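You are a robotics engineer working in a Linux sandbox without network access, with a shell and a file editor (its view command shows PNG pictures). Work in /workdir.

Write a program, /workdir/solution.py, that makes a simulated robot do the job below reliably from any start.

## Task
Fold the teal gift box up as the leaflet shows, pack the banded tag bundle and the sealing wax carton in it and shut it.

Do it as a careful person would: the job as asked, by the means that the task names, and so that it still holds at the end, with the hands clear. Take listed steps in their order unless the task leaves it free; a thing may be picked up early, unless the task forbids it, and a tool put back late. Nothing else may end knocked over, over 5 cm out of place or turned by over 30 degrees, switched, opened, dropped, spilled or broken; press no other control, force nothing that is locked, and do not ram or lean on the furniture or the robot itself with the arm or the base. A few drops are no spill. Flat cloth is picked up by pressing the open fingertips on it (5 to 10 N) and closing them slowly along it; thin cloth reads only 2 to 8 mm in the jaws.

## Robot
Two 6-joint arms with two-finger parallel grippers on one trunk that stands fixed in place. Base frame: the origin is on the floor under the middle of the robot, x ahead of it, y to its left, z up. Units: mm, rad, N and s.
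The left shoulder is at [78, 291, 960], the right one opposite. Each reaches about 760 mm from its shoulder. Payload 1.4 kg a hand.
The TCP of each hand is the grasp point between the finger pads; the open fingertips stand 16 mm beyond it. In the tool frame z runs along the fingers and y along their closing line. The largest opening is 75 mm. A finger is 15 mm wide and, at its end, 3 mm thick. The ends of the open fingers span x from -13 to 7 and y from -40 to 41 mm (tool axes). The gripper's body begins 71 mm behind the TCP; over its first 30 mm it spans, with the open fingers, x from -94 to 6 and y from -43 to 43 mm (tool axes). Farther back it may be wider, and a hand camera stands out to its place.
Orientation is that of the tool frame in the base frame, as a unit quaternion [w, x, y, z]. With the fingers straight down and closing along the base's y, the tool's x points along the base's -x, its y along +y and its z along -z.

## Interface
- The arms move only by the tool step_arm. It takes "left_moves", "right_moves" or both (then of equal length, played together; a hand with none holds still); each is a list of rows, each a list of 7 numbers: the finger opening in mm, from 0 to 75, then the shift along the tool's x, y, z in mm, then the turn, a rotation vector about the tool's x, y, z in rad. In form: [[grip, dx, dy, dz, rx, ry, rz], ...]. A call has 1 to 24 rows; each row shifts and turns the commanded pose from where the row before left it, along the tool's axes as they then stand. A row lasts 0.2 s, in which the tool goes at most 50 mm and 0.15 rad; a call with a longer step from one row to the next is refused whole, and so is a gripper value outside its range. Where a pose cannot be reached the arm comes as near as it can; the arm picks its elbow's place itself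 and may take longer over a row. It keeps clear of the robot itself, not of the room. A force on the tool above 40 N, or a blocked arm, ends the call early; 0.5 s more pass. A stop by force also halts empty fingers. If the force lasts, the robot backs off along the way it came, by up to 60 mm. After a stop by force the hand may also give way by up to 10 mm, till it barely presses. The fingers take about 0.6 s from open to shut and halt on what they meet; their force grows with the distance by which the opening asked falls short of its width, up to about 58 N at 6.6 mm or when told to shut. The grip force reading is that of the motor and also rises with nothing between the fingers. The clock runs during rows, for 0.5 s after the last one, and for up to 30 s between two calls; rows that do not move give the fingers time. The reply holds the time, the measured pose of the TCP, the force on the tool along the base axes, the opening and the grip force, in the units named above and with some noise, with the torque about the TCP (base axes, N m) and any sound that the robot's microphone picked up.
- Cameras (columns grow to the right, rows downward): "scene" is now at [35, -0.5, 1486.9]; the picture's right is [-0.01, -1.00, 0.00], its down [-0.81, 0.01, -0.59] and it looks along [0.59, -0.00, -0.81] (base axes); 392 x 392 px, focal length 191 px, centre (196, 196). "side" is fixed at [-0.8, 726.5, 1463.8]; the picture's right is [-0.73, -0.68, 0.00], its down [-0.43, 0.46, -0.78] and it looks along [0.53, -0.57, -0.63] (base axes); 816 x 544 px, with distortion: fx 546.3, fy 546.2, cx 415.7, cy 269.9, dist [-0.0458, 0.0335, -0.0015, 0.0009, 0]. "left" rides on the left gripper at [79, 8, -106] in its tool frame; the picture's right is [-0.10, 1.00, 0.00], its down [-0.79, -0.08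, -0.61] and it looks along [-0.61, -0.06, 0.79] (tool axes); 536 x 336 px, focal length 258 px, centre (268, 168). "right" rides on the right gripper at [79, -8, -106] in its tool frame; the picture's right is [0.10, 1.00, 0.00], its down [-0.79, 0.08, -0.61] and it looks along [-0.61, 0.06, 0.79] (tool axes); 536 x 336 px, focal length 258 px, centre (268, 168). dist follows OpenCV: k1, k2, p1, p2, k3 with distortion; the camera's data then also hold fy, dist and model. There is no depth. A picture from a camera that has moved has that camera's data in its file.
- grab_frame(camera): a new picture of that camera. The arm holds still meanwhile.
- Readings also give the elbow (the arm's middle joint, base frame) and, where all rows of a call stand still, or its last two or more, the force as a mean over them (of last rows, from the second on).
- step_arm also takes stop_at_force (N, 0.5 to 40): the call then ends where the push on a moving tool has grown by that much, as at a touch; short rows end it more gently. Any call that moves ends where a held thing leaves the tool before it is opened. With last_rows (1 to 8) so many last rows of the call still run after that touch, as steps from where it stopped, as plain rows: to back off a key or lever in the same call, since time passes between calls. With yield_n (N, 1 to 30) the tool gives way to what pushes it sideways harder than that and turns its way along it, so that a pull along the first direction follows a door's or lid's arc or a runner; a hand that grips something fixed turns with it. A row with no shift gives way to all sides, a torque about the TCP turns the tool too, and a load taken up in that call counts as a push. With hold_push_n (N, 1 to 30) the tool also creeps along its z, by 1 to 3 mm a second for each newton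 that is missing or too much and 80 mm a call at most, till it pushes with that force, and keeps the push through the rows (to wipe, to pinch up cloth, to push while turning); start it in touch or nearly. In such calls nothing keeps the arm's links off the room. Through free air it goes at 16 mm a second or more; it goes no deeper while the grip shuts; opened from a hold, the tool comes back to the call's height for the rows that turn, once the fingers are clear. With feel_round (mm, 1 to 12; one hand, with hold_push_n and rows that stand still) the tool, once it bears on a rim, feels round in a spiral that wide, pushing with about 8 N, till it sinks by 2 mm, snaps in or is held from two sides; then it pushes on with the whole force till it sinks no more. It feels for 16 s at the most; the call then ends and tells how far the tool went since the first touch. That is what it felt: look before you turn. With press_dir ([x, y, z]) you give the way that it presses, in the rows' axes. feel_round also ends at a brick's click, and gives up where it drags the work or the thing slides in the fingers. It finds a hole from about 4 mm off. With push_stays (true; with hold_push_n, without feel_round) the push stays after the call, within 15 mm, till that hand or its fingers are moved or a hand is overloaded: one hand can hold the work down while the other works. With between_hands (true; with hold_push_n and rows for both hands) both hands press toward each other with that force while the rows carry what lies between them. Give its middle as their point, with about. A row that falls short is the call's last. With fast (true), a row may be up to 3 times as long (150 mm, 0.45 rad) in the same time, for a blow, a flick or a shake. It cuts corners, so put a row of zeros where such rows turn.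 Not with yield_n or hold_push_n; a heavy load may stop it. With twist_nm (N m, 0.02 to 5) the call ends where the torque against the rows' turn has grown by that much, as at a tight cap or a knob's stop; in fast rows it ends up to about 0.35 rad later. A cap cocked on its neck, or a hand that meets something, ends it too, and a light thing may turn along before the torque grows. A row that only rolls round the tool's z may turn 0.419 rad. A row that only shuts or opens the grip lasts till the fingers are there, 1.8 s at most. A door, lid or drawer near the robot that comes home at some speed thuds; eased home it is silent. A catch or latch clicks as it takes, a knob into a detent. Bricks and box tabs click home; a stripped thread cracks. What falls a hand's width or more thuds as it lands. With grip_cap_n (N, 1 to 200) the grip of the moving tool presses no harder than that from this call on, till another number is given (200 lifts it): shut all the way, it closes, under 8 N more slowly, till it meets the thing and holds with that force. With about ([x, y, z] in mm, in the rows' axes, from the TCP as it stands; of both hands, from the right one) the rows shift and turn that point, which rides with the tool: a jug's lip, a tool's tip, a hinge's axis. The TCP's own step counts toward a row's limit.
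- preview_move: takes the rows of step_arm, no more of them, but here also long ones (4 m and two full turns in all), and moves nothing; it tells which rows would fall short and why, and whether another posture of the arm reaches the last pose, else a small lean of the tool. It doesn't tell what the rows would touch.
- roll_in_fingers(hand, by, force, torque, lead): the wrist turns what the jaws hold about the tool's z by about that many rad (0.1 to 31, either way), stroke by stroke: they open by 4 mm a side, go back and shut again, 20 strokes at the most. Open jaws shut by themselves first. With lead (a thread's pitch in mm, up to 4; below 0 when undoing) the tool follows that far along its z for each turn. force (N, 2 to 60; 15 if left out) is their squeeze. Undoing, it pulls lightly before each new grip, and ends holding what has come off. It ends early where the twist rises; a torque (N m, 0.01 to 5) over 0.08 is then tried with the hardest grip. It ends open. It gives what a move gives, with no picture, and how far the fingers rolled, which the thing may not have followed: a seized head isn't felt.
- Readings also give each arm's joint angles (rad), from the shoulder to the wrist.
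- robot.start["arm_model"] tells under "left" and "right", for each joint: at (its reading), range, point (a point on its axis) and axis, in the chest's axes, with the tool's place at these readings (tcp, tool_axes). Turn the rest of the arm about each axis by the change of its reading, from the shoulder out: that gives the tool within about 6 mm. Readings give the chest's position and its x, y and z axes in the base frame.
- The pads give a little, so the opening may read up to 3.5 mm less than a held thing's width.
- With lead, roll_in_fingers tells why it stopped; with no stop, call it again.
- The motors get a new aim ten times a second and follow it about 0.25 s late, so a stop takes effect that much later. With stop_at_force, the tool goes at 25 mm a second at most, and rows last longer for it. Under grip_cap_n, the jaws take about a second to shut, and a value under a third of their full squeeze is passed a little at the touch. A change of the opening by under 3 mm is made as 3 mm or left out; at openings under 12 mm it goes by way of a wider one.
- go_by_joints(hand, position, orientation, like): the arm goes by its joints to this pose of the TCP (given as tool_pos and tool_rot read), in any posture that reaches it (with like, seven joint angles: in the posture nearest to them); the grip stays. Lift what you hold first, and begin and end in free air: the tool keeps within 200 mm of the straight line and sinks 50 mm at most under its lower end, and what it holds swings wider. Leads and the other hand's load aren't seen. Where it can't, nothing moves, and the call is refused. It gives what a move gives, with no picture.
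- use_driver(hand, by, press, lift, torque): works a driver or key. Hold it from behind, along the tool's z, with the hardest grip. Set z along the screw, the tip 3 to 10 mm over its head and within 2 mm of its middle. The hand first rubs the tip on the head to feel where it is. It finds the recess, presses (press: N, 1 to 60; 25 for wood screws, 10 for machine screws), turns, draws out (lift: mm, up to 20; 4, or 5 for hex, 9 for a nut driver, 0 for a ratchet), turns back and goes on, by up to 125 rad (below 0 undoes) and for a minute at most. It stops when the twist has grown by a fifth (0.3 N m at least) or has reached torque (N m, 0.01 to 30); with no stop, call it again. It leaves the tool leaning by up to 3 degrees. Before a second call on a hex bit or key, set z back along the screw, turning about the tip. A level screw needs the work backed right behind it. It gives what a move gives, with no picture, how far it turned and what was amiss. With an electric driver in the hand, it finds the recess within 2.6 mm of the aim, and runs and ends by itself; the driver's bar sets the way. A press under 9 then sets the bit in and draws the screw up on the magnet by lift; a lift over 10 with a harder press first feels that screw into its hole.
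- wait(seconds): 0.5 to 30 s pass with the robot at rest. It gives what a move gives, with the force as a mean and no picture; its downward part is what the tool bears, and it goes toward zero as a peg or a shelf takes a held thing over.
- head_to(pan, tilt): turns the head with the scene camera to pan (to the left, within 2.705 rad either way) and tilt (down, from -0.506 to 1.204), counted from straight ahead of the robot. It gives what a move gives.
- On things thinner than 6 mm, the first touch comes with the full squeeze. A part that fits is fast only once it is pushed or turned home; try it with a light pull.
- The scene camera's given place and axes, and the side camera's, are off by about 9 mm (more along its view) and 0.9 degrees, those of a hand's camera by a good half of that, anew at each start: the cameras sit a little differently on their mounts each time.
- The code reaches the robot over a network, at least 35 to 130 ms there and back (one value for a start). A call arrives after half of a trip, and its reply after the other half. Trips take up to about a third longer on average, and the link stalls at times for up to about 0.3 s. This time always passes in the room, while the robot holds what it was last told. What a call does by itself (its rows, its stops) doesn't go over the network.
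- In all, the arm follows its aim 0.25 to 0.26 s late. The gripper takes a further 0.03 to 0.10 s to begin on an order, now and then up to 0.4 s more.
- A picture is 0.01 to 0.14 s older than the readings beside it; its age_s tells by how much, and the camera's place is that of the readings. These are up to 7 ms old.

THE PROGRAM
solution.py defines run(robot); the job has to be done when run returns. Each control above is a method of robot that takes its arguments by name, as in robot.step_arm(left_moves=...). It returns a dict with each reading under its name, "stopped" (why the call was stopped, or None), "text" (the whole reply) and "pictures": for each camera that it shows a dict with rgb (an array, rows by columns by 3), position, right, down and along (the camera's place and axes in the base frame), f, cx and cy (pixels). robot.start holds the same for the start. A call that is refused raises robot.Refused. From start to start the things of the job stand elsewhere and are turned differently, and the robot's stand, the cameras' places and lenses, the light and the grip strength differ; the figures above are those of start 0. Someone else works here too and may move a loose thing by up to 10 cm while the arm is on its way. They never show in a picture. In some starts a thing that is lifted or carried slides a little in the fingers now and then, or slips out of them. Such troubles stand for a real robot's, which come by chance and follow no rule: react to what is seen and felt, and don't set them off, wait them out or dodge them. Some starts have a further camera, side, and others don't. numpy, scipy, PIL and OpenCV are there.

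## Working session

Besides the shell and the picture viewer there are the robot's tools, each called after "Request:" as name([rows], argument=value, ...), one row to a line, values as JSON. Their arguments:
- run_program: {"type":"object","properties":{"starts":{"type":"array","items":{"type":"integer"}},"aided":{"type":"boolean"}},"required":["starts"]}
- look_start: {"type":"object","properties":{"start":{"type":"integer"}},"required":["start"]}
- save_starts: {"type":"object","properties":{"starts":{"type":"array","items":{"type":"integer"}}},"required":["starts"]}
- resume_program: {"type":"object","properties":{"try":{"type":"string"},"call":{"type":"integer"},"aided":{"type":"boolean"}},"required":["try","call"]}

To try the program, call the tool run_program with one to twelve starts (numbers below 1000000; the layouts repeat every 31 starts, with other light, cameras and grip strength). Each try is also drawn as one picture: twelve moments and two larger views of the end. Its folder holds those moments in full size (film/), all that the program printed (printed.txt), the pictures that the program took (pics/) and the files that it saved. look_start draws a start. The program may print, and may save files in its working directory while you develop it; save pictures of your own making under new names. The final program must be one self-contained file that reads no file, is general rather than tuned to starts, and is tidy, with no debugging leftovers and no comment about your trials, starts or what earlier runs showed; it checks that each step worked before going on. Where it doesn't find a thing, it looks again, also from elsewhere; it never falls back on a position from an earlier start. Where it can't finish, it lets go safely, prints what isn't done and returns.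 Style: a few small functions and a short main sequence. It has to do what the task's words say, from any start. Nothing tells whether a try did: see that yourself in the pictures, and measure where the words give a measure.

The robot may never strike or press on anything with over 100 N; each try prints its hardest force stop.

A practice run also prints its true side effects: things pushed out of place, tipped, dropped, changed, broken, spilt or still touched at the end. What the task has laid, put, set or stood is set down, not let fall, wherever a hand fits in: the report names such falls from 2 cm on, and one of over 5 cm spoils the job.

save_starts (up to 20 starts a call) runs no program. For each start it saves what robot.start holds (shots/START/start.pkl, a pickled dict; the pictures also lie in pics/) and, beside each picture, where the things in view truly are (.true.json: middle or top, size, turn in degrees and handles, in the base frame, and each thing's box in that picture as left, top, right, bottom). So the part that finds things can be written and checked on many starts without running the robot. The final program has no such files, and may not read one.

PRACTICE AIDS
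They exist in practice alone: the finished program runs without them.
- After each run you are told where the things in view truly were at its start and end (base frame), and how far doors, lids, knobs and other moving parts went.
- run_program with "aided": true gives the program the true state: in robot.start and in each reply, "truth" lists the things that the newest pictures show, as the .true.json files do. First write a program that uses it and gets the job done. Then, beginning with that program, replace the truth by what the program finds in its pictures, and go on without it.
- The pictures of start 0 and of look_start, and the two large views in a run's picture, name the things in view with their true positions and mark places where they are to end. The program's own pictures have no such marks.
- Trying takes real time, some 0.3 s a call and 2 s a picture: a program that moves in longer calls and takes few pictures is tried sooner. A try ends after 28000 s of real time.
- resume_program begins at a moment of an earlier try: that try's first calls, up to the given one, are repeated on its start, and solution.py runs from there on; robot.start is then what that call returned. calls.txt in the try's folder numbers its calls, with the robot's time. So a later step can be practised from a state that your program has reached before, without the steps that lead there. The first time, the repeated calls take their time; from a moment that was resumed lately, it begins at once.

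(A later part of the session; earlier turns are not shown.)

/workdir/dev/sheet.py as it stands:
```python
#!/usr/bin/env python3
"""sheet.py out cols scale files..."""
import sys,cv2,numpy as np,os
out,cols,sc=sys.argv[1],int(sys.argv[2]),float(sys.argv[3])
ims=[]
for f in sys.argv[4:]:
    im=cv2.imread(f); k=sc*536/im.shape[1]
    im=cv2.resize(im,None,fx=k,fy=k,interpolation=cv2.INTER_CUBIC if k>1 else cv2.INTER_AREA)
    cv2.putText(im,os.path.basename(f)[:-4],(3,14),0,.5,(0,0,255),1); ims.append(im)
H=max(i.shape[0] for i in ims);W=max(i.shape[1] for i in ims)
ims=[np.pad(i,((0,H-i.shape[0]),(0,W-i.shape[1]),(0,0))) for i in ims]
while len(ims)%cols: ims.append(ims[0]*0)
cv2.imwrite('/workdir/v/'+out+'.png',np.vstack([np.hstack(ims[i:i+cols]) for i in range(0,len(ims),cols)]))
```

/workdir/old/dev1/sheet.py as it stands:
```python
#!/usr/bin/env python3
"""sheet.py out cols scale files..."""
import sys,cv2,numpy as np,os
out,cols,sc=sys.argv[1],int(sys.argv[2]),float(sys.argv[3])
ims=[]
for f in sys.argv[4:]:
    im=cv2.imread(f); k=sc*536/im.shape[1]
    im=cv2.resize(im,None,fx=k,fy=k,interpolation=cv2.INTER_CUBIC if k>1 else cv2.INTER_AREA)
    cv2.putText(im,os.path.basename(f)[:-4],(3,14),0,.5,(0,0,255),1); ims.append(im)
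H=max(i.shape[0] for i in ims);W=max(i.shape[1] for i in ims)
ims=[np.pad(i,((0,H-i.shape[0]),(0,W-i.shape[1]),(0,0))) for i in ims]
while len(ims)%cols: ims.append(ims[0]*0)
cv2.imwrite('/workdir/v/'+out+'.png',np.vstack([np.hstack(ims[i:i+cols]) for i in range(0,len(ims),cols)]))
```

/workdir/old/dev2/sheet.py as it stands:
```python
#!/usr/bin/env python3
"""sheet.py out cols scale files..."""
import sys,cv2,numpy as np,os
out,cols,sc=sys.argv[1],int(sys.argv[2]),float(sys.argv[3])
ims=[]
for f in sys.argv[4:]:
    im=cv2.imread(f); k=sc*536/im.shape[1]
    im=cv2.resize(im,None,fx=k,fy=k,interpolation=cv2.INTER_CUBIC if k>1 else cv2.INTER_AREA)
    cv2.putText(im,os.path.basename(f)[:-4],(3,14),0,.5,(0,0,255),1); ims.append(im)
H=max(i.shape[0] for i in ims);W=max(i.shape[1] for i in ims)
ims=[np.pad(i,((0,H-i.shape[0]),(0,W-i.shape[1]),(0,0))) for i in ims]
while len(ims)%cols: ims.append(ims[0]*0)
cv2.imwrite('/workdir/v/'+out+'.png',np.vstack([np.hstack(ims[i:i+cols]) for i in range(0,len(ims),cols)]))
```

```bash
cd /workdir; awk '/MARK lock_front/{f=1} f' runs/051_start9/log.txt | grep -v '^ *$' | cut -c1-230 | awk '/MARK pack/{g=1} g' | head -150
```

```text
402 760s MARK pack 
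== fold flap
402 760s MARK fold 
== fold far wing
402 760s MARK fold 
== fold near wing
402 760s MARK fold 
== fold far wing
402 760s MARK fold 
== fold_ears
402 760s MARK fold_ears 
  > pinch_move r si1 al-35 pi10 fl1 ti0 s0.10 c0.03 pair0.00
402 760s SHIFT [325 -5 -4] -> [385 -5 -4] 
405 770s look r 94/122 d[-1 2 1] E[-6 3 -0] W top:96/89 ffe:77/90 | 
406 772s   r above+down e[1 -1 1] g40/0   
407 774s   r grip e[-1 -3 -2] g2/31   far=90
408 775s   r hold e[-1 -3 -2] g2/31   
411 779s look r 112/158 d[6 -2 1] E[-13 5 0] W top:96/89 ffe:83/90 far:85/89 | box[390 -8 -4] bundle[393 -39 761 -4] carton[396 28 761 -4]
== shut
== crease_lid
  > crease_move l pi0 fl0 s0.12 c0.00 pair0.01
  > press_move r sp0 ro-80 le48 to0 s0.08 c0.03 pair0.00
414 785s look l 102/164 d[-6 -0 -0] E[-10 5 0] W inner:98/90 front:84/89 ffe:83/90 | 
417 794s   r above+down+hold e[1 2 0] g0/40   
418 794s look l 76/105 d[-1 0 0] E[-9 4 0] W inner:98/90 front:84/89 | 
420 796s   l above+down e[-1 3 -1] g36/0   
421 798s   l grip e[-1 -2 1] g2/28   flap=58
423 806s   l swing+free e[-0 3 1] g40/0   flap=61 lid=27
425 808s look l 120/132 d[1 -1 0] E[-7 4 1] W inner:98/90 front:84/89 | 
425 808s MARK crease_lid 
  > sweep_move l pi0 fl0 s0.14 c0.00 pair0.10
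  > backstop r fl0 le45 to0 s0.09 c0.05 pair0.00
430 817s look l 95/122 d[0 -1 -0] E[-7 5 1] W inner:99/90 | 
433 822s   r above+down+hold e[-2 1 -0] g66/0   
434 822s look l 62/89 d[1 0 -0] E[-8 5 1] W inner:99/90 ffe:82/90 | 
437 834s   l above+near+swing+enter+hold e[6 40 -16] g0/42  h[-1 -15 -15] lid=90 back=18 fbe=109 nbe=114 box[388 -26 -6] bundle[390 -58 761 -6] carton[395 8 761 -6]
  > tuck_move r fl0 pi0 to0 s0.13 c0.00 pair0.13
441 838s look r 15/108 BAD d[0 0 0] E[0 62 2] W lid:57/80 inner:99/90 back:88/10 | lid=80 back=10 fbe=86 nbe=90 box[382 -64 -5] bundle[385 -96 761 -5] carton[389 -28 761 -5]
442 838s look s 111/218 d[-1 -5 -1] E[-1 57 0] W lid:87/80 nw:78/92 inner:99/90 back:91/10 | 
444 846s   l hold e[-4 15 -15] g0/41   box[380 -72 -5] bundle[385 -102 761 -5] carton[388 -34 761 -5]
446 847s look r 2/108 BAD d[0 0 0] E[1 65 0] W lid:73/80 nw:78/92 inner:99/90 back:91/10 ffe:82/90 | 
   SURPRISE {'far': 87}
447 847s look s 103/222 BAD d[0 0 0] E[1 65 0] W lid:73/80 nw:78/92 inner:99/90 back:91/10 ffe:82/90 | 
449 860s   r above+push e[-3 7 2] g0/39  h[-0 -9 2] lid=78 box[379 -83 -6] bundle[384 -112 761 -5] carton[388 -45 761 -5]
450 861s   r last e[-4 9 3] g0/39 F4.8 h[-0 -11 4] 
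451 862s   r last e[-5 6 1] g0/39 F2.3 h[-0 -11 4] 
452 863s   r last e[-4 5 0] g0/39 F1.8 h[0 -11 4] 
455 868s   r over+home e[-8 -15 -27] g0/40  h[-9 4 -14] lid=76
458 873s look r 33/130 BAD d[0 0 0] E[2 79 1] W flap:90/61 lid:78/64 inner:99/90 back:85/8 ffe:82/90 | lid=64 back=8
459 873s look r 30/102 BAD d[0 0 0] E[2 79 1] W flap:90/61 lid:78/64 inner:99/90 back:85/8 ffe:82/90 | 
462 886s look s 177/240 d[7 -9 -2] E[-6 0 0] W flap:90/61 inner:99/90 ffe:82/90 | lid=44 back=3 board[330 -275 753 -6]
462 886s MARK shut 
```

```bash
cd /workdir; cat dev/devrig.py; ls runs/051_start9 | head -100 | tr '\n' ' '
```

```text
import os, pickle, time, traceback
def fmt(v,n=0): return '['+' '.join(f'{x:.{n}f}' for x in v)+']'
SHORT={'left side':'near','right side':'far','front wall':'front','wall top':'top','inner wall':'inner','back wall':'back','lid':'lid','lid flap':'flap',
 'left front ear':'near front ear','right front ear':'far front ear','left back ear':'near back ear','right back ear':'far back ear','left lid wing':'near wing','right lid wing':'far wing'}
ABB={n:(''.join(w[0] for w in n.split()) if ' ' in n else n) for n in CREASES}
START=int(os.getcwd().split('start')[-1].split('_')[0]) if 'start' in os.getcwd() else -1
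LINES=[]
def log(*a): LINES.append(' '.join(map(str,a))); open('log.txt','a').write(LINES[-1]+'\n')
def draw(belief,c,k=1):
    im=cv2.resize(c['rgb'][...,::-1],None,fx=k,fy=k,interpolation=cv2.INTER_CUBIC); T=inv(belief.camera(c))@belief.box()
    for n,F in panel_frames(belief.angles()).items():
        Q=apply(T@F,raised(PANELS[n][3]))
        for a,b in zip(Q,np.roll(Q,1,0)):
            if min(a[2],b[2])>10: cv2.line(im,*[tuple(int(v) for v in np.clip(((project(c,x)+.5)*k-.5)*16,-1e6,1e6)) for x in(a,b)],(0,0,255),1,cv2.LINE_AA,4)
    return im
class Spy:
    def __init__(s,robot): s.r=robot; s.n=0; s.truth={}; s.start=robot.start; s.Refused=robot.Refused; s.log=[]; s.fresh=set(); s.t=0; s.note(robot.start); s.shown={}
    def note(s,r):
        s.fresh=set()
        for t in r.get('truth') or []: n=t['name'].replace('teal gift box ',''); s.truth[SHORT.get(n,n)]=t; s.fresh.add(SHORT.get(n,n))
        s.t=r.get('time',s.t)
    def __getattr__(s,name):
        def call(**kw):
            if s.t>LIMIT: raise TimeoutError
            r=getattr(s.r,name)(**kw); s.n+=1; s.note(r)
            s.log.append((s.n,name,kw,{k:v for k,v in r.items() if k not in('pictures','text','truth')},s.angles()))
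            for k,v in r.items():
                if (k in('stopped','heard') or k.startswith(('left hand','right hand'))) and v: log(f'   !{s.n} {k[:22]}: {str(v)[:80]}')
            return r
        return call
    def angles(s): return {n:t['now'] for n,t in s.truth.items() if 'now' in t}
    def place(s): t=s.truth['teal gift box']; return vec(*t['centre'][:2],t['yaw'])
    def changes(s):
        new={n:a for n,a in s.angles().items() if abs(a-s.shown.get(n,0))>1.5}; s.shown.update(new); out=[f'{ABB[n]}={a:.0f}' for n,a in new.items()]
        for n,t in s.truth.items():
            if 'centre' in t and 'now' not in t and 'yaw' in t and n not in CREASES:
                p=vec(*t['centre'],t['yaw'])
                if n not in s.shown: s.shown[n]=p
                elif (abs(p-s.shown[n])>(3,3,30 if 'box' in n else 3,1.5)).any(): s.shown[n]=p; out.append(n.split()[-1]+fmt(p[[0,1,3]] if 'box' in n else p))
        return ' '.join(out)
def say(g,*a): log(g.robot.n,f'{g.robot.t:.0f}s',*a,g.robot.changes())
def wrap(owner,name):
    def deco(f):
        old=owner[name] if isinstance(owner,dict) else getattr(owner,name); new=lambda *a,**k: f(old,*a,**k)
        owner.__setitem__(name,new) if isinstance(owner,dict) else setattr(owner,name,new)
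    return deco
def mark(g,name=''):
    d=dict(rig={k:v for k,v in vars(g).items() if k not in('robot','arms','belief','table')},n=g.robot.n,truth=g.robot.truth,arms={h:vars(a) for h,a in g.arms.items()},belief=vars(g.belief),table=g.table and vars(g.table))
    pickle.dump(d,open(f'state{g.robot.n}.pkl','wb')); say(g,'MARK',name)
def revive(robot,state):
    d=pickle.load(open(state,'rb')); g=Rig.__new__(Rig); g.__dict__.update(d['rig']); g.robot=robot; robot.n=d['n']; robot.truth={**d['truth'],**robot.truth}
    g.arms={h:Arm(h) for h in HANDS}; g.belief=Belief(d['belief']['mounts']); g.belief.__dict__.update(d['belief']); g.table=Table.__new__(Table); g.table.__dict__.update(d['table'])
    for h in HANDS: g.arms[h].__dict__.update(d['arms'][h])
    return g
FITS=[]; SNAP=True; LIMIT=900
def snap(g,name):
    cam='side' if 'side' in g.robot.start['pictures'] else 'scene'
    p=g.robot.grab_frame(camera=cam)['pictures'][cam]
    if 'rgb' not in p or 'position' not in p: return
    c=apply(inv(camera_pose(p)),apply(g.belief.box(),(0,20,30))); x,y=project(p,c); k=p['f']/c[2]; s=420/(460*k)
    cv2.imwrite(f'd{g.robot.n:03d}_{name}.jpg',cv2.warpAffine(p['rgb'][...,::-1],np.array([[s,0,210-s*x],[0,s,170-s*y]]),(420,320),flags=cv2.INTER_CUBIC))
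@wrap(Fit,'solve')
def _(old,s):
    r=old(s); FITS.append(s.agreement(r[0])); return r
@wrap(Fit,'surprises')
def _(old,s,z):
    r=old(s,z)
    if r: log('   SURPRISE',{ABB[k]:v for k,v in r.items()})
    return r
@wrap(Rig,'look')
def _(old,g,camera,picture=None):
    picture=picture or g.picture(camera); b=g.belief
    pickle.dump(dict(picture={k:v for k,v in picture.items() if k not in('teal','blue')},belief=vars(b),truth=g.robot.truth,fresh=g.robot.fresh),open(f'look{g.robot.n:03d}.pkl','wb'))
    tip=lambda: apply(inv(b.box())@g.tool(camera),FINGERTIPS) if camera in HANDS else b.place.copy()
    before=tip(); ok=old(g,camera,picture); t=g.robot.angles(); a=b.angles()
    wrong=' '.join(f'{ABB[n]}:{a[n]:.0f}/{t[n]:.0f}' for n in t if abs(a[n]-t[n])>4 and n in g.robot.fresh)
    e=b.place-g.robot.place() if 'teal gift box' in g.robot.fresh else np.zeros(3)
    say(g,f'look {camera[0]} {FITS[-1][0]:.0f}/{FITS[-1][1]}{"" if ok else " BAD"} d{fmt(tip()-before)}',('E'+fmt(e))*int((abs(e)>(5,5,2)).any()),wrong and 'W '+wrong,'|')
    cv2.imwrite(f'fit{g.robot.n:03d}.jpg',draw(b,picture)); return ok
@wrap(Move,'do')
def _(old,m,*stages,**kw):
    r=old(m,*stages,**kw); g=m.rig; h=m.hand
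    if SNAP and stages[-1] not in('above','free','grip','land','level','last') and m.build.__qualname__[:5] not in('press','pinch','fold_'): snap(g,h[0]+'_'+stages[-1])
    if stages[-1] not in('above','free') or len(stages)>1:
        held=m.holder and hasattr(m.holder,'landed') and kw.get('brace')
        say(g,' ',h[0],'+'.join(stages),f'e{fmt(g.off_aim(h,m.aims[stages[-1]][-1]))} g{g.arms[h].width:.0f}/{g.reply[h+"_gripper_force"]:.0f}',
            f'o{g.outer_share(h,m.aims["level"][0]):.2f}' if stages[-1] in('land','level') and 'level' in m.aims else f'F{norm(m.aims["last"][-1].push):.1f}' if stages[-1]=='last' else '',
            'h'+fmt(g.off_aim(m.holder.hand,m.holder.aims['hold'][-1])-m.holder.landed) if held else '')
    return r
@wrap(Move,'settle_on')
def _(old,m,n):
    old(m,n); log('  >',m.build.__qualname__.split('.')[0],m.hand[0],*[f'{k[:2]}{v}' for k,v in m.option.items()],f's{m.scores(m.rig.belief.place[None])[0,n]:.2f} c{m.costs[n]:.2f} pair{getattr(m,"score",0):.2f}')
@wrap(globals(),'shift_box')
def _(old,g,mover,goal):
    say(g,'SHIFT',fmt(g.belief.place),'->',fmt(goal)); old(g,mover,goal)
@wrap(Item,'locate')
def _(old,s,g,picture,middle,reach,*a):
    r=old(s,g,picture,middle,reach,*a)
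    if reach[2]<90:
        t=g.robot.truth.get(s.name); say(g,'locate',s.name.split()[-1],picture['name'][0],f'{r[0]:.2f}',fmt(r[1]),t and 'true'+fmt([*t['centre'],t['yaw']]))
        pickle.dump(dict(picture={k:v for k,v in picture.items() if k not in('teal','blue')},belief=vars(g.belief),truth=g.robot.truth,args=(s.name,middle,reach,*a)),open(f'item{g.robot.n:03d}.pkl','wb'))
    return r
@wrap(Rig,'play')
def _(old,g,path,**kw):
    for h in path[0]:
        m=min(joint_room(p[h][0]) for p in path)
        if m<-.005: log('   UNREACHABLE',h,round(m,2),fmt(min((p[h][0] for p in path),key=joint_room),2))
    return old(g,path,**kw)
for _n in ('survey','fold','fold_ears','straighten','roll_over','lock_front','pack','crease_lid','shut'):
    @wrap(globals(),_n)
    def _(old,g,*a,_n=_n,**k):
        log('==',_n,*[x for x in a if isinstance(x,str)]); r=old(g,*a,**k); mark(g,_n); return r
STATE=None
def plan(): return [survey,fold_sides,fold_front,fold_lid,pack_box,shut_box]
def run(robot):
    t=time.time(); robot=Spy(robot); g=revive(robot,STATE) if STATE else Rig(robot)
    try:
        for step in plan():
            try: step(g)
            except Trouble as e: say(g,'TROUBLE',e); print('TROUBLE',e); withdraw(g); break
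        else: withdraw(g)
    except Exception: log(traceback.format_exc()); print(LINES[-1][-300:])
    finally: pickle.dump(robot.log,open('log.pkl','wb')); print('real',round(time.time()-t),'sim',round(robot.t))
calls.txt d096_r_squeeze.jpg d110_l_squeeze.jpg d123_r_squeeze.jpg d137_l_squeeze.jpg d212_r_push.jpg d214_r_bear.jpg d216_r_roll.jpg d218_r_pinch.jpg d239_r_push.jpg d241_r_bear.jpg d243_r_roll.jpg d245_r_pinch.jpg d353_r_down.jpg d364_r_down.jpg d375_r_down.jpg d378_r_lift.jpg d382_r_down.jpg d392_r_down.jpg d395_r_lift.jpg d399_r_down.jpg d420_l_down.jpg d433_r_hold.jpg d437_l_hold.jpg d444_l_hold.jpg d449_r_push.jpg d455_r_home.jpg film film.png fit003.jpg fit006.jpg fit009.jpg fit013.jpg fit018.jpg fit021.jpg fit024.jpg fit028.jpg fit031.jpg fit034.jpg fit039.jpg fit044.jpg fit048.jpg fit052.jpg fit056.jpg fit062.jpg fit067.jpg fit071.jpg fit075.jpg fit079.jpg fit085.jpg fit090.jpg fit093.jpg fit099.jpg fit104.jpg fit107.jpg fit113.jpg fit117.jpg fit120.jpg fit126.jpg fit131.jpg fit134.jpg fit140.jpg fit145.jpg fit150.jpg fit155.jpg fit159.jpg fit164.jpg fit168.jpg fit173.jpg fit177.jpg fit182.jpg fit187.jpg fit192.jpg fit196.jpg fit205.jpg fit210.jpg fit221.jpg fit224.jpg fit232.jpg fit237.jpg fit248.jpg fit253.jpg fit255.jpg fit258.jpg fit263.jpg fit268.jpg fit273.jpg fit277.jpg fit281.jpg fit286.jpg fit291.jpg fit295.jpg fit299.jpg fit304.jpg fit310.jpg fit316.jpg fit322.jpg fit327.jpg fit331.jpg fit335.jpg 
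```

```bash
cd /workdir; R=runs/051_start9; python3 dev/sheet.py s9 4 1 $R/d399_r_down.jpg $R/d420_l_down.jpg $R/d433_r_hold.jpg $R/d437_l_hold.jpg $R/d444_l_hold.jpg $R/d449_r_push.jpg $R/d455_r_home.jpg $R/fit434.jpg; awk '/MARK lock_front/{f=1} f' $R/log.txt | cut -c1-200 | awk '/MARK pack/{exit} 1' | grep -v '^  >' | head -130
```

```text
255 484s MARK lock_front 
== fold flap
258 490s look l 81/91 d[1 0 -0] E[-6 3 -0] W inner:95/90 | 
259 493s   l above+land e[-2 4 -2] g75/0 o0.16  
260 495s   l grip e[-1 4 -3] g65/11   
262 501s   l fold+free e[1 1 1] g75/0   flap=30 box[394 108 6]
263 501s look l 80/91 d[0 6 -0] E[-5 3 0] W inner:95/90 | 
264 505s   l above+land e[-1 5 -3] g74/0 o0.15  
265 507s   l grip e[-1 7 -3] g47/11   flap=34
267 512s   l fold+free e[1 2 0] g75/0   flap=37 box[394 99 6]
268 512s look l 80/91 d[2 9 -0] E[-5 3 0] W inner:95/90 | 
269 516s   l above+land e[-1 4 -3] g74/0 o0.29  
270 518s   l grip e[-0 -2 -2] g41/4   flap=64
272 524s   l fold+free e[1 0 0] g75/0   flap=50
273 524s look l 87/100 d[1 -2 0] E[-5 4 0] W inner:95/90 | 
274 528s   l above+land e[-1 2 -2] g75/0   
276 536s   l fold+more+free e[2 0 0] g75/0   flap=61
277 536s look l 88/106 d[0 -0 -0] E[-5 4 0] W inner:95/90 | 
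277 536s MARK fold 
== fold far wing
281 541s look l 80/86 d[1 1 -0] E[-6 4 0]  | 
282 544s   l above+land e[-0 -2 -3] g74/0 o0.93  
283 546s   l grip e[2 -2 -4] g65/9   
285 552s   l fold+free e[-0 1 -1] g75/0   fw=25
286 552s look l 81/87 d[2 -2 -0] E[-7 5 1]  | 
287 556s   l above+land e[-0 -2 -3] g74/0 o0.95  
288 558s   l grip e[0 -2 -4] g68/10   
290 564s   l fold+free e[-0 1 1] g75/0   fw=54
291 564s look l 84/89 d[1 0 -0] E[-6 5 1]  | 
292 568s   l above+land e[-3 -0 -2] g75/0   
294 577s   l fold+more+free e[1 1 -1] g75/0   fw=94
295 577s look l 40/60 d[4 -3 -0] E[-5 6 2]  | 
295 577s MARK fold 
== fold near wing
299 583s look l 49/53 d[-2 -1 -1] E[-7 4 1] W inner:95/90 | 
300 587s   l above+land e[-2 -6 -3] g75/0 o0.42  
301 589s   l grip e[-4 -5 -4] g64/12   
303 595s   l fold+free e[-3 1 1] g75/0   far=92 box[405 102 9]
304 595s look l 53/56 d[0 5 -0] E[-9 3 0] W top:85/89 fbe:82/86 | 
305 599s   l above+land e[-2 -6 -4] g75/0 o0.44  
306 600s   l level e[-4 -7 -4] g74/0 o0.73  
307 602s   l grip e[-5 -7 -5] g63/10   
309 608s   l fold+free e[-3 1 1] g75/0   nw=4 box[414 105 12]
310 608s look l 52/55 d[2 4 -0] E[-9 3 0] W top:85/89 fbe:82/86 | 
311 612s   l above+land e[-0 -8 -4] g75/0 o0.46  
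312 613s   l level e[-2 -8 -4] g74/0 o0.82  
313 615s   l grip e[-5 -7 -5] g64/9   
315 621s   l fold+free e[-2 1 1] g75/0   box[422 111 15]
316 621s look l 51/54 d[1 0 -0] E[-8 4 0] W top:85/89 fbe:82/86 | 
317 625s   l above+land e[-6 -3 -4] g75/0 o0.26  
318 626s   l level e[-7 -3 -4] g74/0 o0.84  
319 628s   l grip e[-8 -2 -4] g60/8   
321 634s   l fold+free e[-3 2 1] g75/0   nw=27
322 634s look l 62/66 d[-1 0 0] E[-7 4 1] W top:85/89 fbe:82/86 | 
323 638s   l above+land e[-3 -6 -4] g74/0 o0.46  
324 640s   l grip e[-6 -6 -4] g49/11   nw=32
326 646s   l fold+free e[-2 1 1] g75/0   nw=50 box[427 112 13]
327 646s look l 60/64 d[-10 -2 -0] E[-7 5 1] W top:85/89 fbe:82/86 | 
   SURPRISE {'fbe': 39}
331 650s look l 73/84 d[-1 -0 -0] E[-7 5 1] W inner:95/90 fbe:39/86 | 
332 654s   l above+land e[-4 -0 -1] g75/0   
334 664s   l fold+more+free e[1 -1 2] g75/0   nw=92
335 664s look l 85/96 d[2 2 0] E[-9 2 0] W top:85/89 fbe:39/86 | 
335 664s MARK fold 
== fold far wing
335 664s MARK fold 
== pack
335 664s SHIFT [417 114 13] -> [327 -6 -5] 
339 670s look l 71/117 d[1 5 1] E[-9 -0 -1] W inner:95/90 fbe:39/86 | 
340 674s   l above+down e[-1 -1 -0] g40/0   
341 677s   l grip e[-3 -0 -4] g2/32   box[420 112 12]
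342 678s   l hold e[-3 -0 -4] g2/33   
345 683s look l 65/98 d[4 3 -0] E[-10 0 -1] W inner:95/90 fbe:39/86 ffe:81/90 far:86/90 | box[332 -9 -4]
351 694s locate bundle r 0.23 [316 -288 -4] true[328 -292 764 -4] 
353 696s   r above+down e[-2 -0 -0] g72/0   
354 698s   r grip e[-2 -1 -0] g54/0   
362 708s locate bundle r 0.23 [315 -296 -2] true[328 -298 764 -4] bundle[328 -298 764 -4] carton[340 -197 764 -11] board[334 -247 753 -7]
364 710s   r above+down e[-3 -2 -0] g72/0   
365 711s   r grip e[-3 -3 -0] g54/0   
373 721s locate bundle r 0.24 [315 -306 -2] true[327 -308 764 -2] bundle[327 -308 764 -2] carton[339 -203 764 -11] board[333 -254 753 -7]
375 723s   r above+down e[-2 -0 1] g72/0   
376 724s   r grip e[-1 0 1] g54/0   
378 726s   r lift e[-3 1 1] g48/14   bundle[327 -309 840 -2]
   SURPRISE {'fbe': 84}
380 728s look r 60/92 d[-1 -4 0] E[-9 3 -1] W inner:95/90 | bundle[334 -44 838 -5]
382 736s   r above+down e[-3 0 3] g48/14   bundle[335 -41 761 -5]
384 738s look r 70/93 d[-2 0 -0] E[-7 3 -0] W inner:95/90 | 
385 738s locate bundle r 0.27 [321 -37 -4] true[335 -41 761 -5] 
390 746s locate carton r 0.35 [333 -200 -10] true[339 -203 764 -11] 
392 748s   r above+down e[-5 0 -0] g66/0   
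393 749s   r grip e[-6 -1 -1] g48/0   
395 751s   r lift e[-4 -0 -1] g41/12   carton[341 -204 840 -10]
397 753s look r 77/121 d[2 -1 -0] E[-8 4 -0] W inner:95/90 top:95/89 | carton[339 25 837 -5]
399 758s   r above+down e[-3 -1 2] g41/12   carton[339 26 761 -5]
401 760s look r 87/121 d[-1 -1 -0] E[-7 4 -0] W inner:95/90 top:97/89 | 
402 760s locate carton r 0.31 [330 30 -4] true[339 26 761 -5] 
```

View /workdir/v/s9.png

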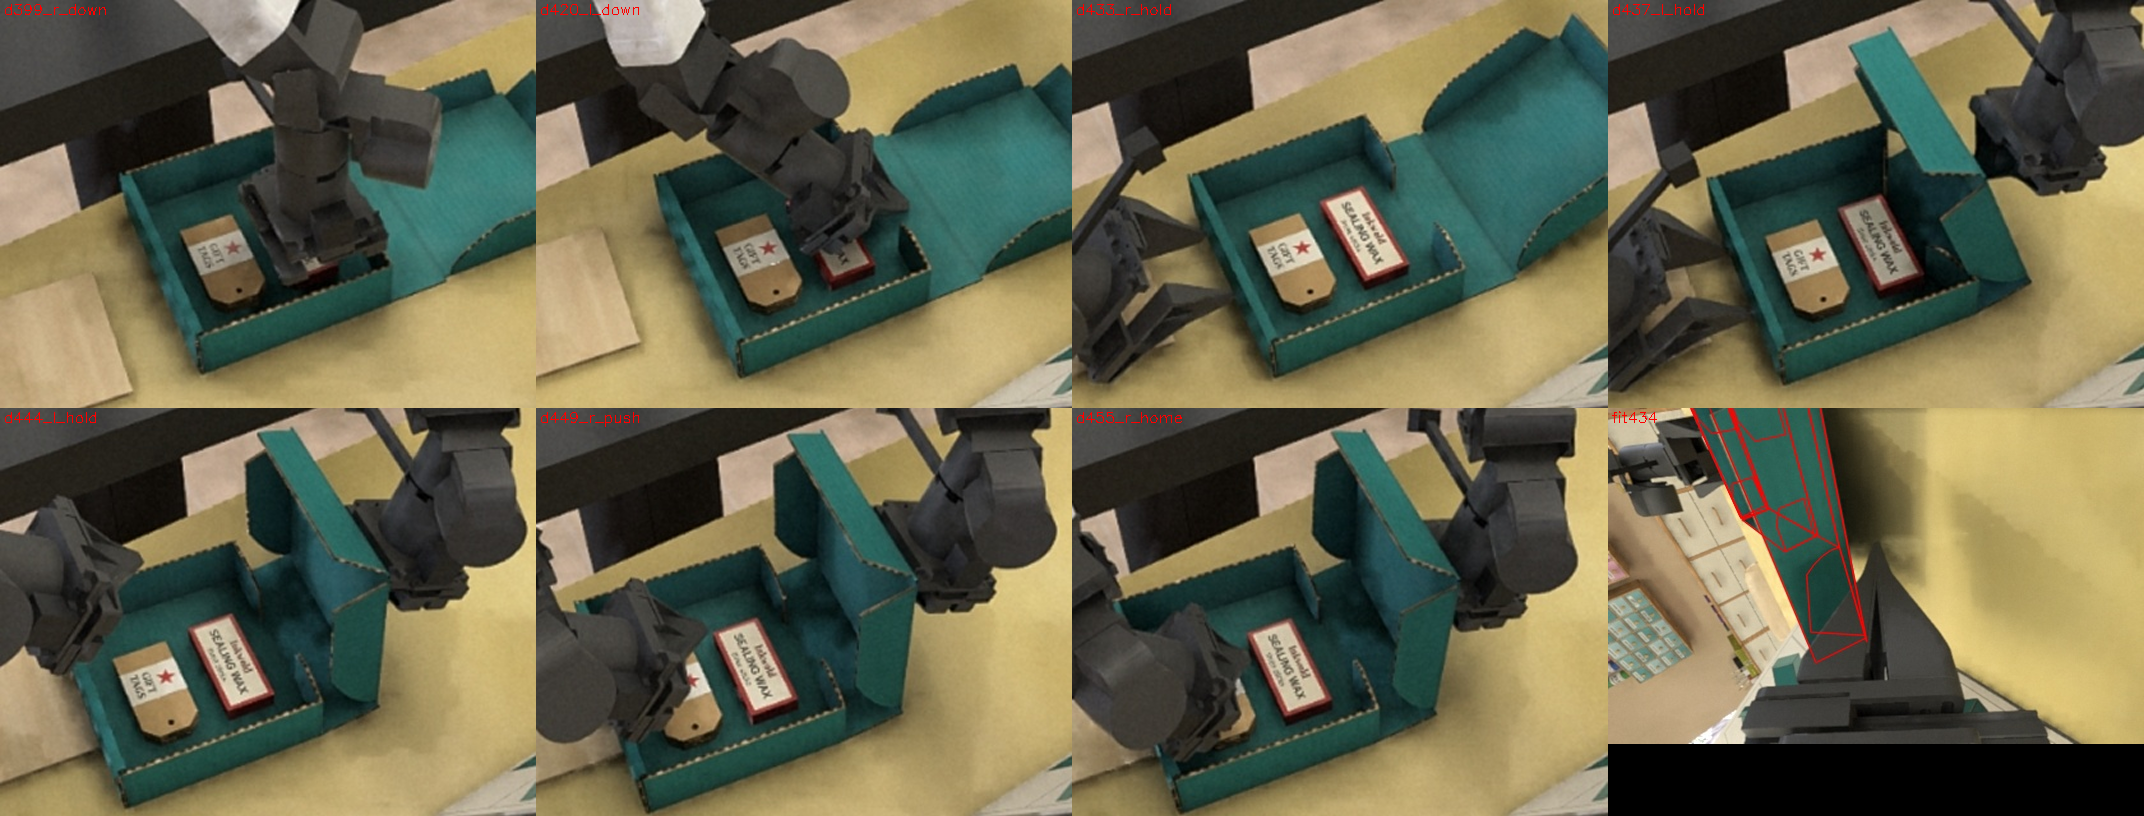

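```bash
cd /workdir; cat dev/rsim.py; cat /tmp/r4.py
```

```text
"""quasi-static batch simulation of the roll (dev only). x inward, z up from the front hinge axis, u lateral."""
import numpy as np,sys
exec(open('/workdir/src/a_geo.py').read())
D=np.pi/180
PL=[(413,133,0),(360,170,0),(420,120,-15),(380,150,20),(450,110,5),(400,190,-10)]
def tool_of(place,x,z,tilt,w,pitch):
    B=flat_pose(*place)@flat_pose(0,-86.6,90,0); R=hand_axes(0,tilt,0,pitch); pt=vec(0,-w/2,TIP)
    return B@pose(vec(x,0,z+1.4)-R@pt,R),pt,B
def best_pitch(place,W):
    return max(range(-40,41,10),key=lambda p:min(min(joint_room(backward(RIGHT,tool_of(place,*w[:4],p)[0])) for w in W),.14)-.002*abs(p))
def scen(n,seed=0,splits=((30,30),),**kw):
    r=np.random.default_rng(seed); S={}
    sp=np.array(splits,float)[np.arange(n)%len(splits)]; S['split']=np.arange(n)%len(splits)
    S['t0'],S['i0']=(sp+r.normal(0,2.5,(n,2))).T; S['vt']=sp[:,0]<10; S['vi']=sp[:,1]<10
    S['f0']=r.uniform(42,54,n); S['s0']=r.uniform(78,81,n); S['e0']=r.uniform(72,84,n)
    S['mu']=r.uniform(.35,.45,n); S['muf']=r.uniform(.85,1.3,n); S['k']=r.uniform(.8,1.2,(n,7))*r.uniform(.9,1.1,(n,1))
    S['dx']=r.normal(0,2.5,n); S['dz']=r.normal(0,2.5,n); S['dth']=r.normal(0,1,n)*D; S['st']=r.uniform(.7,1.4,(n,6)); S['pl']=r.integers(0,len(PL),n)
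    S['held']=np.ones(n,bool); S['bias']=r.normal(0,.4,(n,6))*STICTION
    for k,v in kw.items(): S[k]=S[k]*0+v
    return S
def simulate(W,S,dt=.04,trace=False):
    """W rows: x,z,tilt,w,Fx,Fz,cap,duration"""
    W=np.array(W,float); n=len(S['mu']); W=W if W.ndim==3 else np.repeat(W[None],n,0)
    ts=np.r_[0,np.cumsum(W[0,1:,7])]; T=np.arange(0,ts[-1]+.3,dt); rowsT=np.arange(0,T[-1]+.4,.2)
    M=np.array([np.interp(rowsT,ts,e) for e in np.eye(len(ts))]).T; path=M@W[...,:7]
    pit=np.array([best_pitch(p,W[0]) for p in PL])[S['pl']]; B=(flat_pose(*np.array(PL,float)[S['pl']].T)@flat_pose(0,-86.6,90,0))[:,None]
    R=spin(path[...,2]*D,(0,-1,0))@hand_axes(0)@spin(pit*D,(0,1,0))[:,None]; pt=np.stack([0*path[...,3],-path[...,3]/2,0*path[...,3]+TIP],-1)
    Tt=B@pose(np.stack([path[...,0],0*path[...,0],path[...,1]+1.4],-1)-(R@pt[...,None])[...,0],R); qs=backward(RIGHT,Tt); slack=np.zeros_like(qs)
    for k in range(1,len(rowsT)): slack[:,k]=np.clip(slack[:,k-1]+(qs[:,k]-qs[:,k-1])/.002,-1,1)
    F=turned(B,np.stack([path[...,4],0*path[...,4],path[...,5]],-1)); cs=pushing(RIGHT,qs,pt,F)-qs+STICTION*slack+S['bias'][:,None]
    pl,ln,_=chain(RIGHT,qs); vv=np.cross(ln,apply(Tt,FINGERTIPS)[...,None,:]-pl)@B[...,:3,:3]; js=np.stack([vv[...,0],vv[...,2],-(ln@B[...,:3,1:2])[...,0]],-2)
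    def ip(A):
        k=T/.2; i=k.astype(int); f=(k-i).reshape(-1,*[1]*(A.ndim-2)); return A[:,i]*(1-f)+A[:,i+1]*f
    QW,QC,JJ,P=ip(qs),ip(cs),ip(js),ip(path)
    # dofs: f t i sA eA sB eB | dq6 | w
    q=np.zeros((n,14)); q[:,:7]=np.c_[S['f0'],S['t0'],S['i0'],np.where(S['held'],89,81),S['e0'],S['s0'],S['e0']]*D; q[:,13]=P[:,0,3]
    K=vec(6.4,3.1,3.1,5.7,1.3,5.7,1.3)*S['k']/D; band=vec(5,6,6,8.5,8,8.5,8)*D; fr=K*band
    rest=q[:,:7]-band; rest[:,[3,5]]=72.5*D; virgin=np.c_[S['vt'],S['vi']]; rest[:,1:3][virgin]=0
    KP=STIFFNESS*1000; fj=KP*STICTION*S['st']; v=np.zeros((n,14)); out=[]; ar=np.arange(n)
    KN=60.; L=vec(51,6.7,47.7); lam=None
    for k in range(len(T)):
        x,z,tilt,w,_,_,cap=P[:,k].T; J3=JJ[:,k]; qdot=(QW[:,k]-QW[:,max(k-1,0)])/dt
        def centre(p): p=p.T; return np.c_[p[0]+p[3]/2*cos(p[2]),p[1]+p[3]/2*sin(p[2]),p[2]*D]
        hw=centre(P[:,max(k-1,0)]); hv=(centre(P[:,k])-hw)/dt
        h=hw+np.c_[S['dx'],S['dz'],S['dth']]+(J3@q[:,7:13,None])[...,0]
        ang=np.cumsum(q[:,:3],1); d=np.stack([-np.cos(ang),np.sin(ang)],-1); H=np.concatenate([np.zeros((n,1,2)),np.cumsum(d*L[:,None],1)],1)
        def chainJ(p,j):       # velocity (x,z) of a point on panel j
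            J=np.zeros((n,2,14))
            for m in range(j+1): r=p-H[:,m]; J[:,0,m]=r[:,1]; J[:,1,m]=-r[:,0]
            return J
        jaw=np.c_[np.cos(h[:,2]),np.sin(h[:,2])]; up=np.c_[-jaw[:,1],jaw[:,0]]
        def handJ(p,s):
            r=p-h[:,:2]; J=np.zeros((n,2,14)); J[:,0,7:13]=J3[:,0]-r[:,1:]*J3[:,2]; J[:,1,7:13]=J3[:,1]+r[:,:1]*J3[:,2]; J[:,:,13]=s*jaw/2
            return J,hv[:,:2]+hv[:,2:]*np.c_[-r[:,1],r[:,0]]
        C=[]
        def near(p,j):
            a=np.clip(((p-H[:,j])*d[:,j]).sum(1),0,L[j]); c=H[:,j]+a[:,None]*d[:,j]; e=p-c; r=norm(e,axis=1)+1e-9; return c,e/r[:,None],r
        def add(gap_,nn,J2,v0,mu,Ju=None):
            tt=np.c_[-nn[:,1],nn[:,0]]; R=np.stack([nn,tt],1)
            C.append((gap_,np.concatenate([R@J2,np.zeros((n,1,14)) if Ju is None else Ju[:,None]],1),np.c_[(R@v0[...,None])[...,0],np.zeros(n)],mu))
        for b in(3,5):
            s,e=q[:,b],q[:,b+1]; rad=np.c_[np.cos(s),0*s,np.sin(s)]; inn=np.c_[-np.sin(s),0*s,np.cos(s)]; X=vec(0,1,0)   # (u out,x,z)
            al=-np.cos(e)[:,None]*X+np.sin(e)[:,None]*inn; no=np.sin(e)[:,None]*X+np.cos(e)[:,None]*inn
            for (a,l,o),js in(((49.3,37.7,1.4),(1,2)),((49.3,37.7,-1.4),(0,1,2)),((39.5,58,-1.4),(0,)),((4,58,-1.4),(0,)),((8,58,1.4),(2,)),((39.5,58,1.4),(2,))):
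                p3=a*rad+l*al+o*no+3.3*X; Je=np.zeros((n,3,14)); Je[:,0,b]=-p3[:,2]; Je[:,2,b]=p3[:,0]; Je[:,:,b+1]=l*no-o*al
                for j in js:
                    c,nn,r=near(p3[:,1:],j); inw=np.c_[d[:,j,1],-d[:,j,0]]; sg=np.where(((nn*inw).sum(1)<-.99)&(r<4),-1,1)
                    add(sg*r-1.4,nn*sg[:,None],Je[:,1:]-chainJ(c,j),np.zeros((n,2)),S['mu'],Je[:,0])
        for s in(-1,1):
            tip=h[:,:2]+s*jaw*(q[:,13:]/2+1.)+up*1.
            for j in range(3):
                c,nn,r=near(tip,j); Jh,v0=handJ(c,s); add(r-2.4,nn,Jh-chainJ(c,j),v0,S['muf'])
                p=H[:,j+1]; a=((p-tip)*up).sum(1); g=((tip-p)*jaw).sum(1)*s-2.4
                Jh,v0=handJ(p,s); add(np.where((a>0)&(g>-2.5),g,9),s*jaw,Jh-chainJ(p,j),v0,S['muf'])
        E=H[:,2]+51.6*d[:,2]; slot=(E[:,0]<7.6); Z=np.zeros((n,2)); one=np.ones((n,1))
        add(np.where(slot|(E[:,1]<.6),E[:,1]+.5,E[:,1]-1.4),one*vec(0,1),chainJ(E,2),Z,S['mu'])
        add(np.where(E[:,1]<1.1,7.6-E[:,0],9),one*vec(-1,0),chainJ(E,2),Z,S['mu'])
        G=np.stack([c[0] for c in C],1); J=np.stack([c[1] for c in C],1); V0=np.stack([c[2] for c in C],1); MU=np.stack([c[3] for c in C],1)
        act=np.argsort(G,1)[:,:12]; G,J,V0,MU=(A_[ar[:,None],act] for A_ in(G,J,V0,MU))
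        Kh=K.copy(); Kh[:,1:3]=np.where(virgin,K[:,1:3]*4,K[:,1:3])
        Q=np.zeros((n,14)); Kd=np.zeros((n,14)); Q[:,:7]=-Kh*(q[:,:7]-rest); Kd[:,:7]=Kh
        Q[:,7:13]=KP*(QC[:,k]-q[:,7:13]); Kd[:,7:13]=KP
        def stop(i,lim,kk,on):
            on=on&(q[:,i]+v[:,i]*dt>lim); Q[:,i]-=on*kk*(q[:,i]-lim); Kd[:,i]+=on*kk
        stop(0,90.5*D,3e4,(q[:,3]>86*D)|(q[:,5]>86*D)); stop(3,92*D,2e4,True); stop(5,92*D,2e4,True); stop(1,135*D,1e4,True); stop(2,135*D,1e4,True)
        Q[:,3]-=S['held']*5e3*(q[:,3]-90*D); Kd[:,3]+=S['held']*5e3
        fw=8.8*(w-q[:,13]); Q[:,13]=np.clip(fw,-cap,60)/1.; Kd[:,13]=np.where(fw>-cap,8.8,0)
        damp=np.r_[K[0]*.04,KP*.05,.15]*np.ones((n,1))
        for it in range(9):
            vc=(J@v[:,None,:,None])[...,0]+V0; g=G+vc[...,0]*dt; N=np.maximum(-g,0)*KN
            lam=N if it==0 else .5*(lam+N)
            on=(g<0)|(lam>.02)&(g<.02); ct=MU*lam/np.maximum(np.hypot(vc[...,1],vc[...,2]),.15)
            Wt=np.stack([on*KN*dt,ct,ct],-1); rhs=np.stack([on*KN*-G,0*G,0*G],-1)-Wt*V0
            Jf=J.reshape(n,-1,14); A=(Jf*Wt.reshape(n,-1,1)).swapaxes(1,2)@Jf; b=Q+(rhs.reshape(n,1,-1)@Jf)[:,0]
            dg=damp+Kd*dt; dg[:,:7]+=fr/np.maximum(abs(v[:,:7]),.004); cj=fj/np.maximum(abs(v[:,7:13]+qdot),.001); dg[:,7:13]+=cj; b[:,7:13]-=cj*qdot
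            A[:,range(14),range(14)]+=dg; v=np.linalg.solve(A,b[...,None])[...,0]
        q=q+v*dt; q[:,13]=np.maximum(q[:,13],0)
        virgin=virgin&(abs(q[:,1:3]-rest[:,1:3])<17*D)
        grow=np.maximum(.5*q[:,:7]-rest,0)*dt/1.5; grow[:,1:3][virgin]=0; rest=rest+grow
        o=h[:,:2]-jaw*q[:,13:]/2
        out.append(np.c_[q[:,:7]/D,o,h[:,2]/D,q[:,13],-Q[:,13]])
    return T,np.array(out),ts
def good(o): e=o[-1]; return (e[:,0]>84)&(e[:,1]+e[:,2]>168)&(e[:,4]<97)&(e[:,6]<97)&(e[:,1]>66)
def show(T,o,ts,k):
    for t in list(ts)+[T[-1]]:
        r=o[min(np.searchsorted(T,t),len(T)-1),k]; print(f'{t:4.1f} f{r[0]:3.0f} t{r[1]:3.0f} i{r[2]:3.0f} sA{r[3]:3.0f} eA{r[4]:4.0f} sB{r[5]:3.0f} eB{r[6]:4.0f} o({r[7]:.0f},{r[8]:.0f}) th{r[9]:.0f} w{r[10]:.0f} G{r[11]:.0f}')
def report(W,S,splits):
    T,o,ts=simulate(W,S); g=good(o); e=o[-1]
    lock=~g&(e[:,5]<87.5)&(e[:,6]<100); esc=~g&((e[:,4]>=100)|(e[:,6]>=100))
    print(' | '.join(f'{sp} {g[S["split"]==k].mean():.2f} L{lock[S["split"]==k].mean():.1f} E{esc[S["split"]==k].mean():.1f}' for k,sp in enumerate(splits)),f'all {g.mean():.2f}',flush=True); return T,o,ts
def behind(a,r): return -r*cos(a)-1.4*sin(a),r*sin(a)-1.4*cos(a)

def tips(f,total,r,rho,share=.45):
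    t=total*share; A=51*vec(-cos(f),sin(f)); B=A+6.7*vec(-cos(f+t),sin(f+t)); a=f+total
    return vec(*behind(f,r)),B+rho*vec(-cos(a),sin(a))+1.4*vec(-sin(a),-cos(a))
def four(f,total,r,rho,tang,rad,dur,cap=32,f0=44,maxtilt=68):
    o,i=tips(f,total,r,rho); d=i-o; tilt=np.degrees(np.arctan2(d[1],d[0])); m=(o+i)/2; u=m/norm(m); F=(6.4*(f-f0)+30)/norm(m)*tang
    return (*o,min(tilt,maxtilt),min(norm(d),75),F*u[1]-rad*u[0],-F*u[0]-rad*u[1],cap,dur)
import sys; sys.path.insert(0,'/workdir/dev'); import res; from res import *
def mk(R,f0=46):
    x,z=behind(f0,35); W=[(x-12,z-2,66,75,0,0,32,0),(x,z,66,75,0,0,32,.5)]
    W+=[(x,z,t,w,i,-d,32 if w>0 else 58,.6) for x,z,t,w,i,d in R]
    return W
R1=[(-18,32,67,75,3.5,-2),(-11,35.5,67,75,4.5,-3),(-12.5,35,67,54,5,-1.5),(-7,27,55,48,4.5,2.5),(-16,19,48,51,3,6),(-17,17,37,39,5,9),(-19,18.5,32,35,3.5,8),
    (-8,18.5,18,32,3,7.5),(-4,21,2,27,5,8),(-1.5,21,5,21,4.5,6.5),(-1.4,19,18,5,3.5,5),(-1.4,20,18,0,1.5,2.5),(-1.4,21,4,0,1,2),(-1.4,21,-10,0,1.5,2)]
R2=[(-17,32,66,75,3.5,-2),(-9.5,35,68,75,5.5,-2),(-10,34,68,52,5.5,-1.5),(-3.5,27,55,44,4.5,2),(-12.5,21,48,45,3,6.5),(-15,18.5,35,39,4,10),(-17.5,18.5,30,38,2.5,9),
    (-7.5,19,21,36,2.5,8),(-4,22,11,29,5.5,8),(-2.5,22,10,22,5.5,5),(-1.4,20,15,5,5,4),(-1.4,21,14,0,3,3),(-1.4,21,4,0,1,2),(-1.4,21,-8,0,1,2)]
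R3=[tuple(round((a+b)) /2 for a,b in zip(p,q)) for p,q in zip(R1,R2)]
res.sp=sp=((45,45),(50,40),(74,19),(66,25),(55,55),(74,40),(40,70))
for R in (R1,R2,R3): report(mk(R),res.wide(420,5),sp)
print(R3)
```

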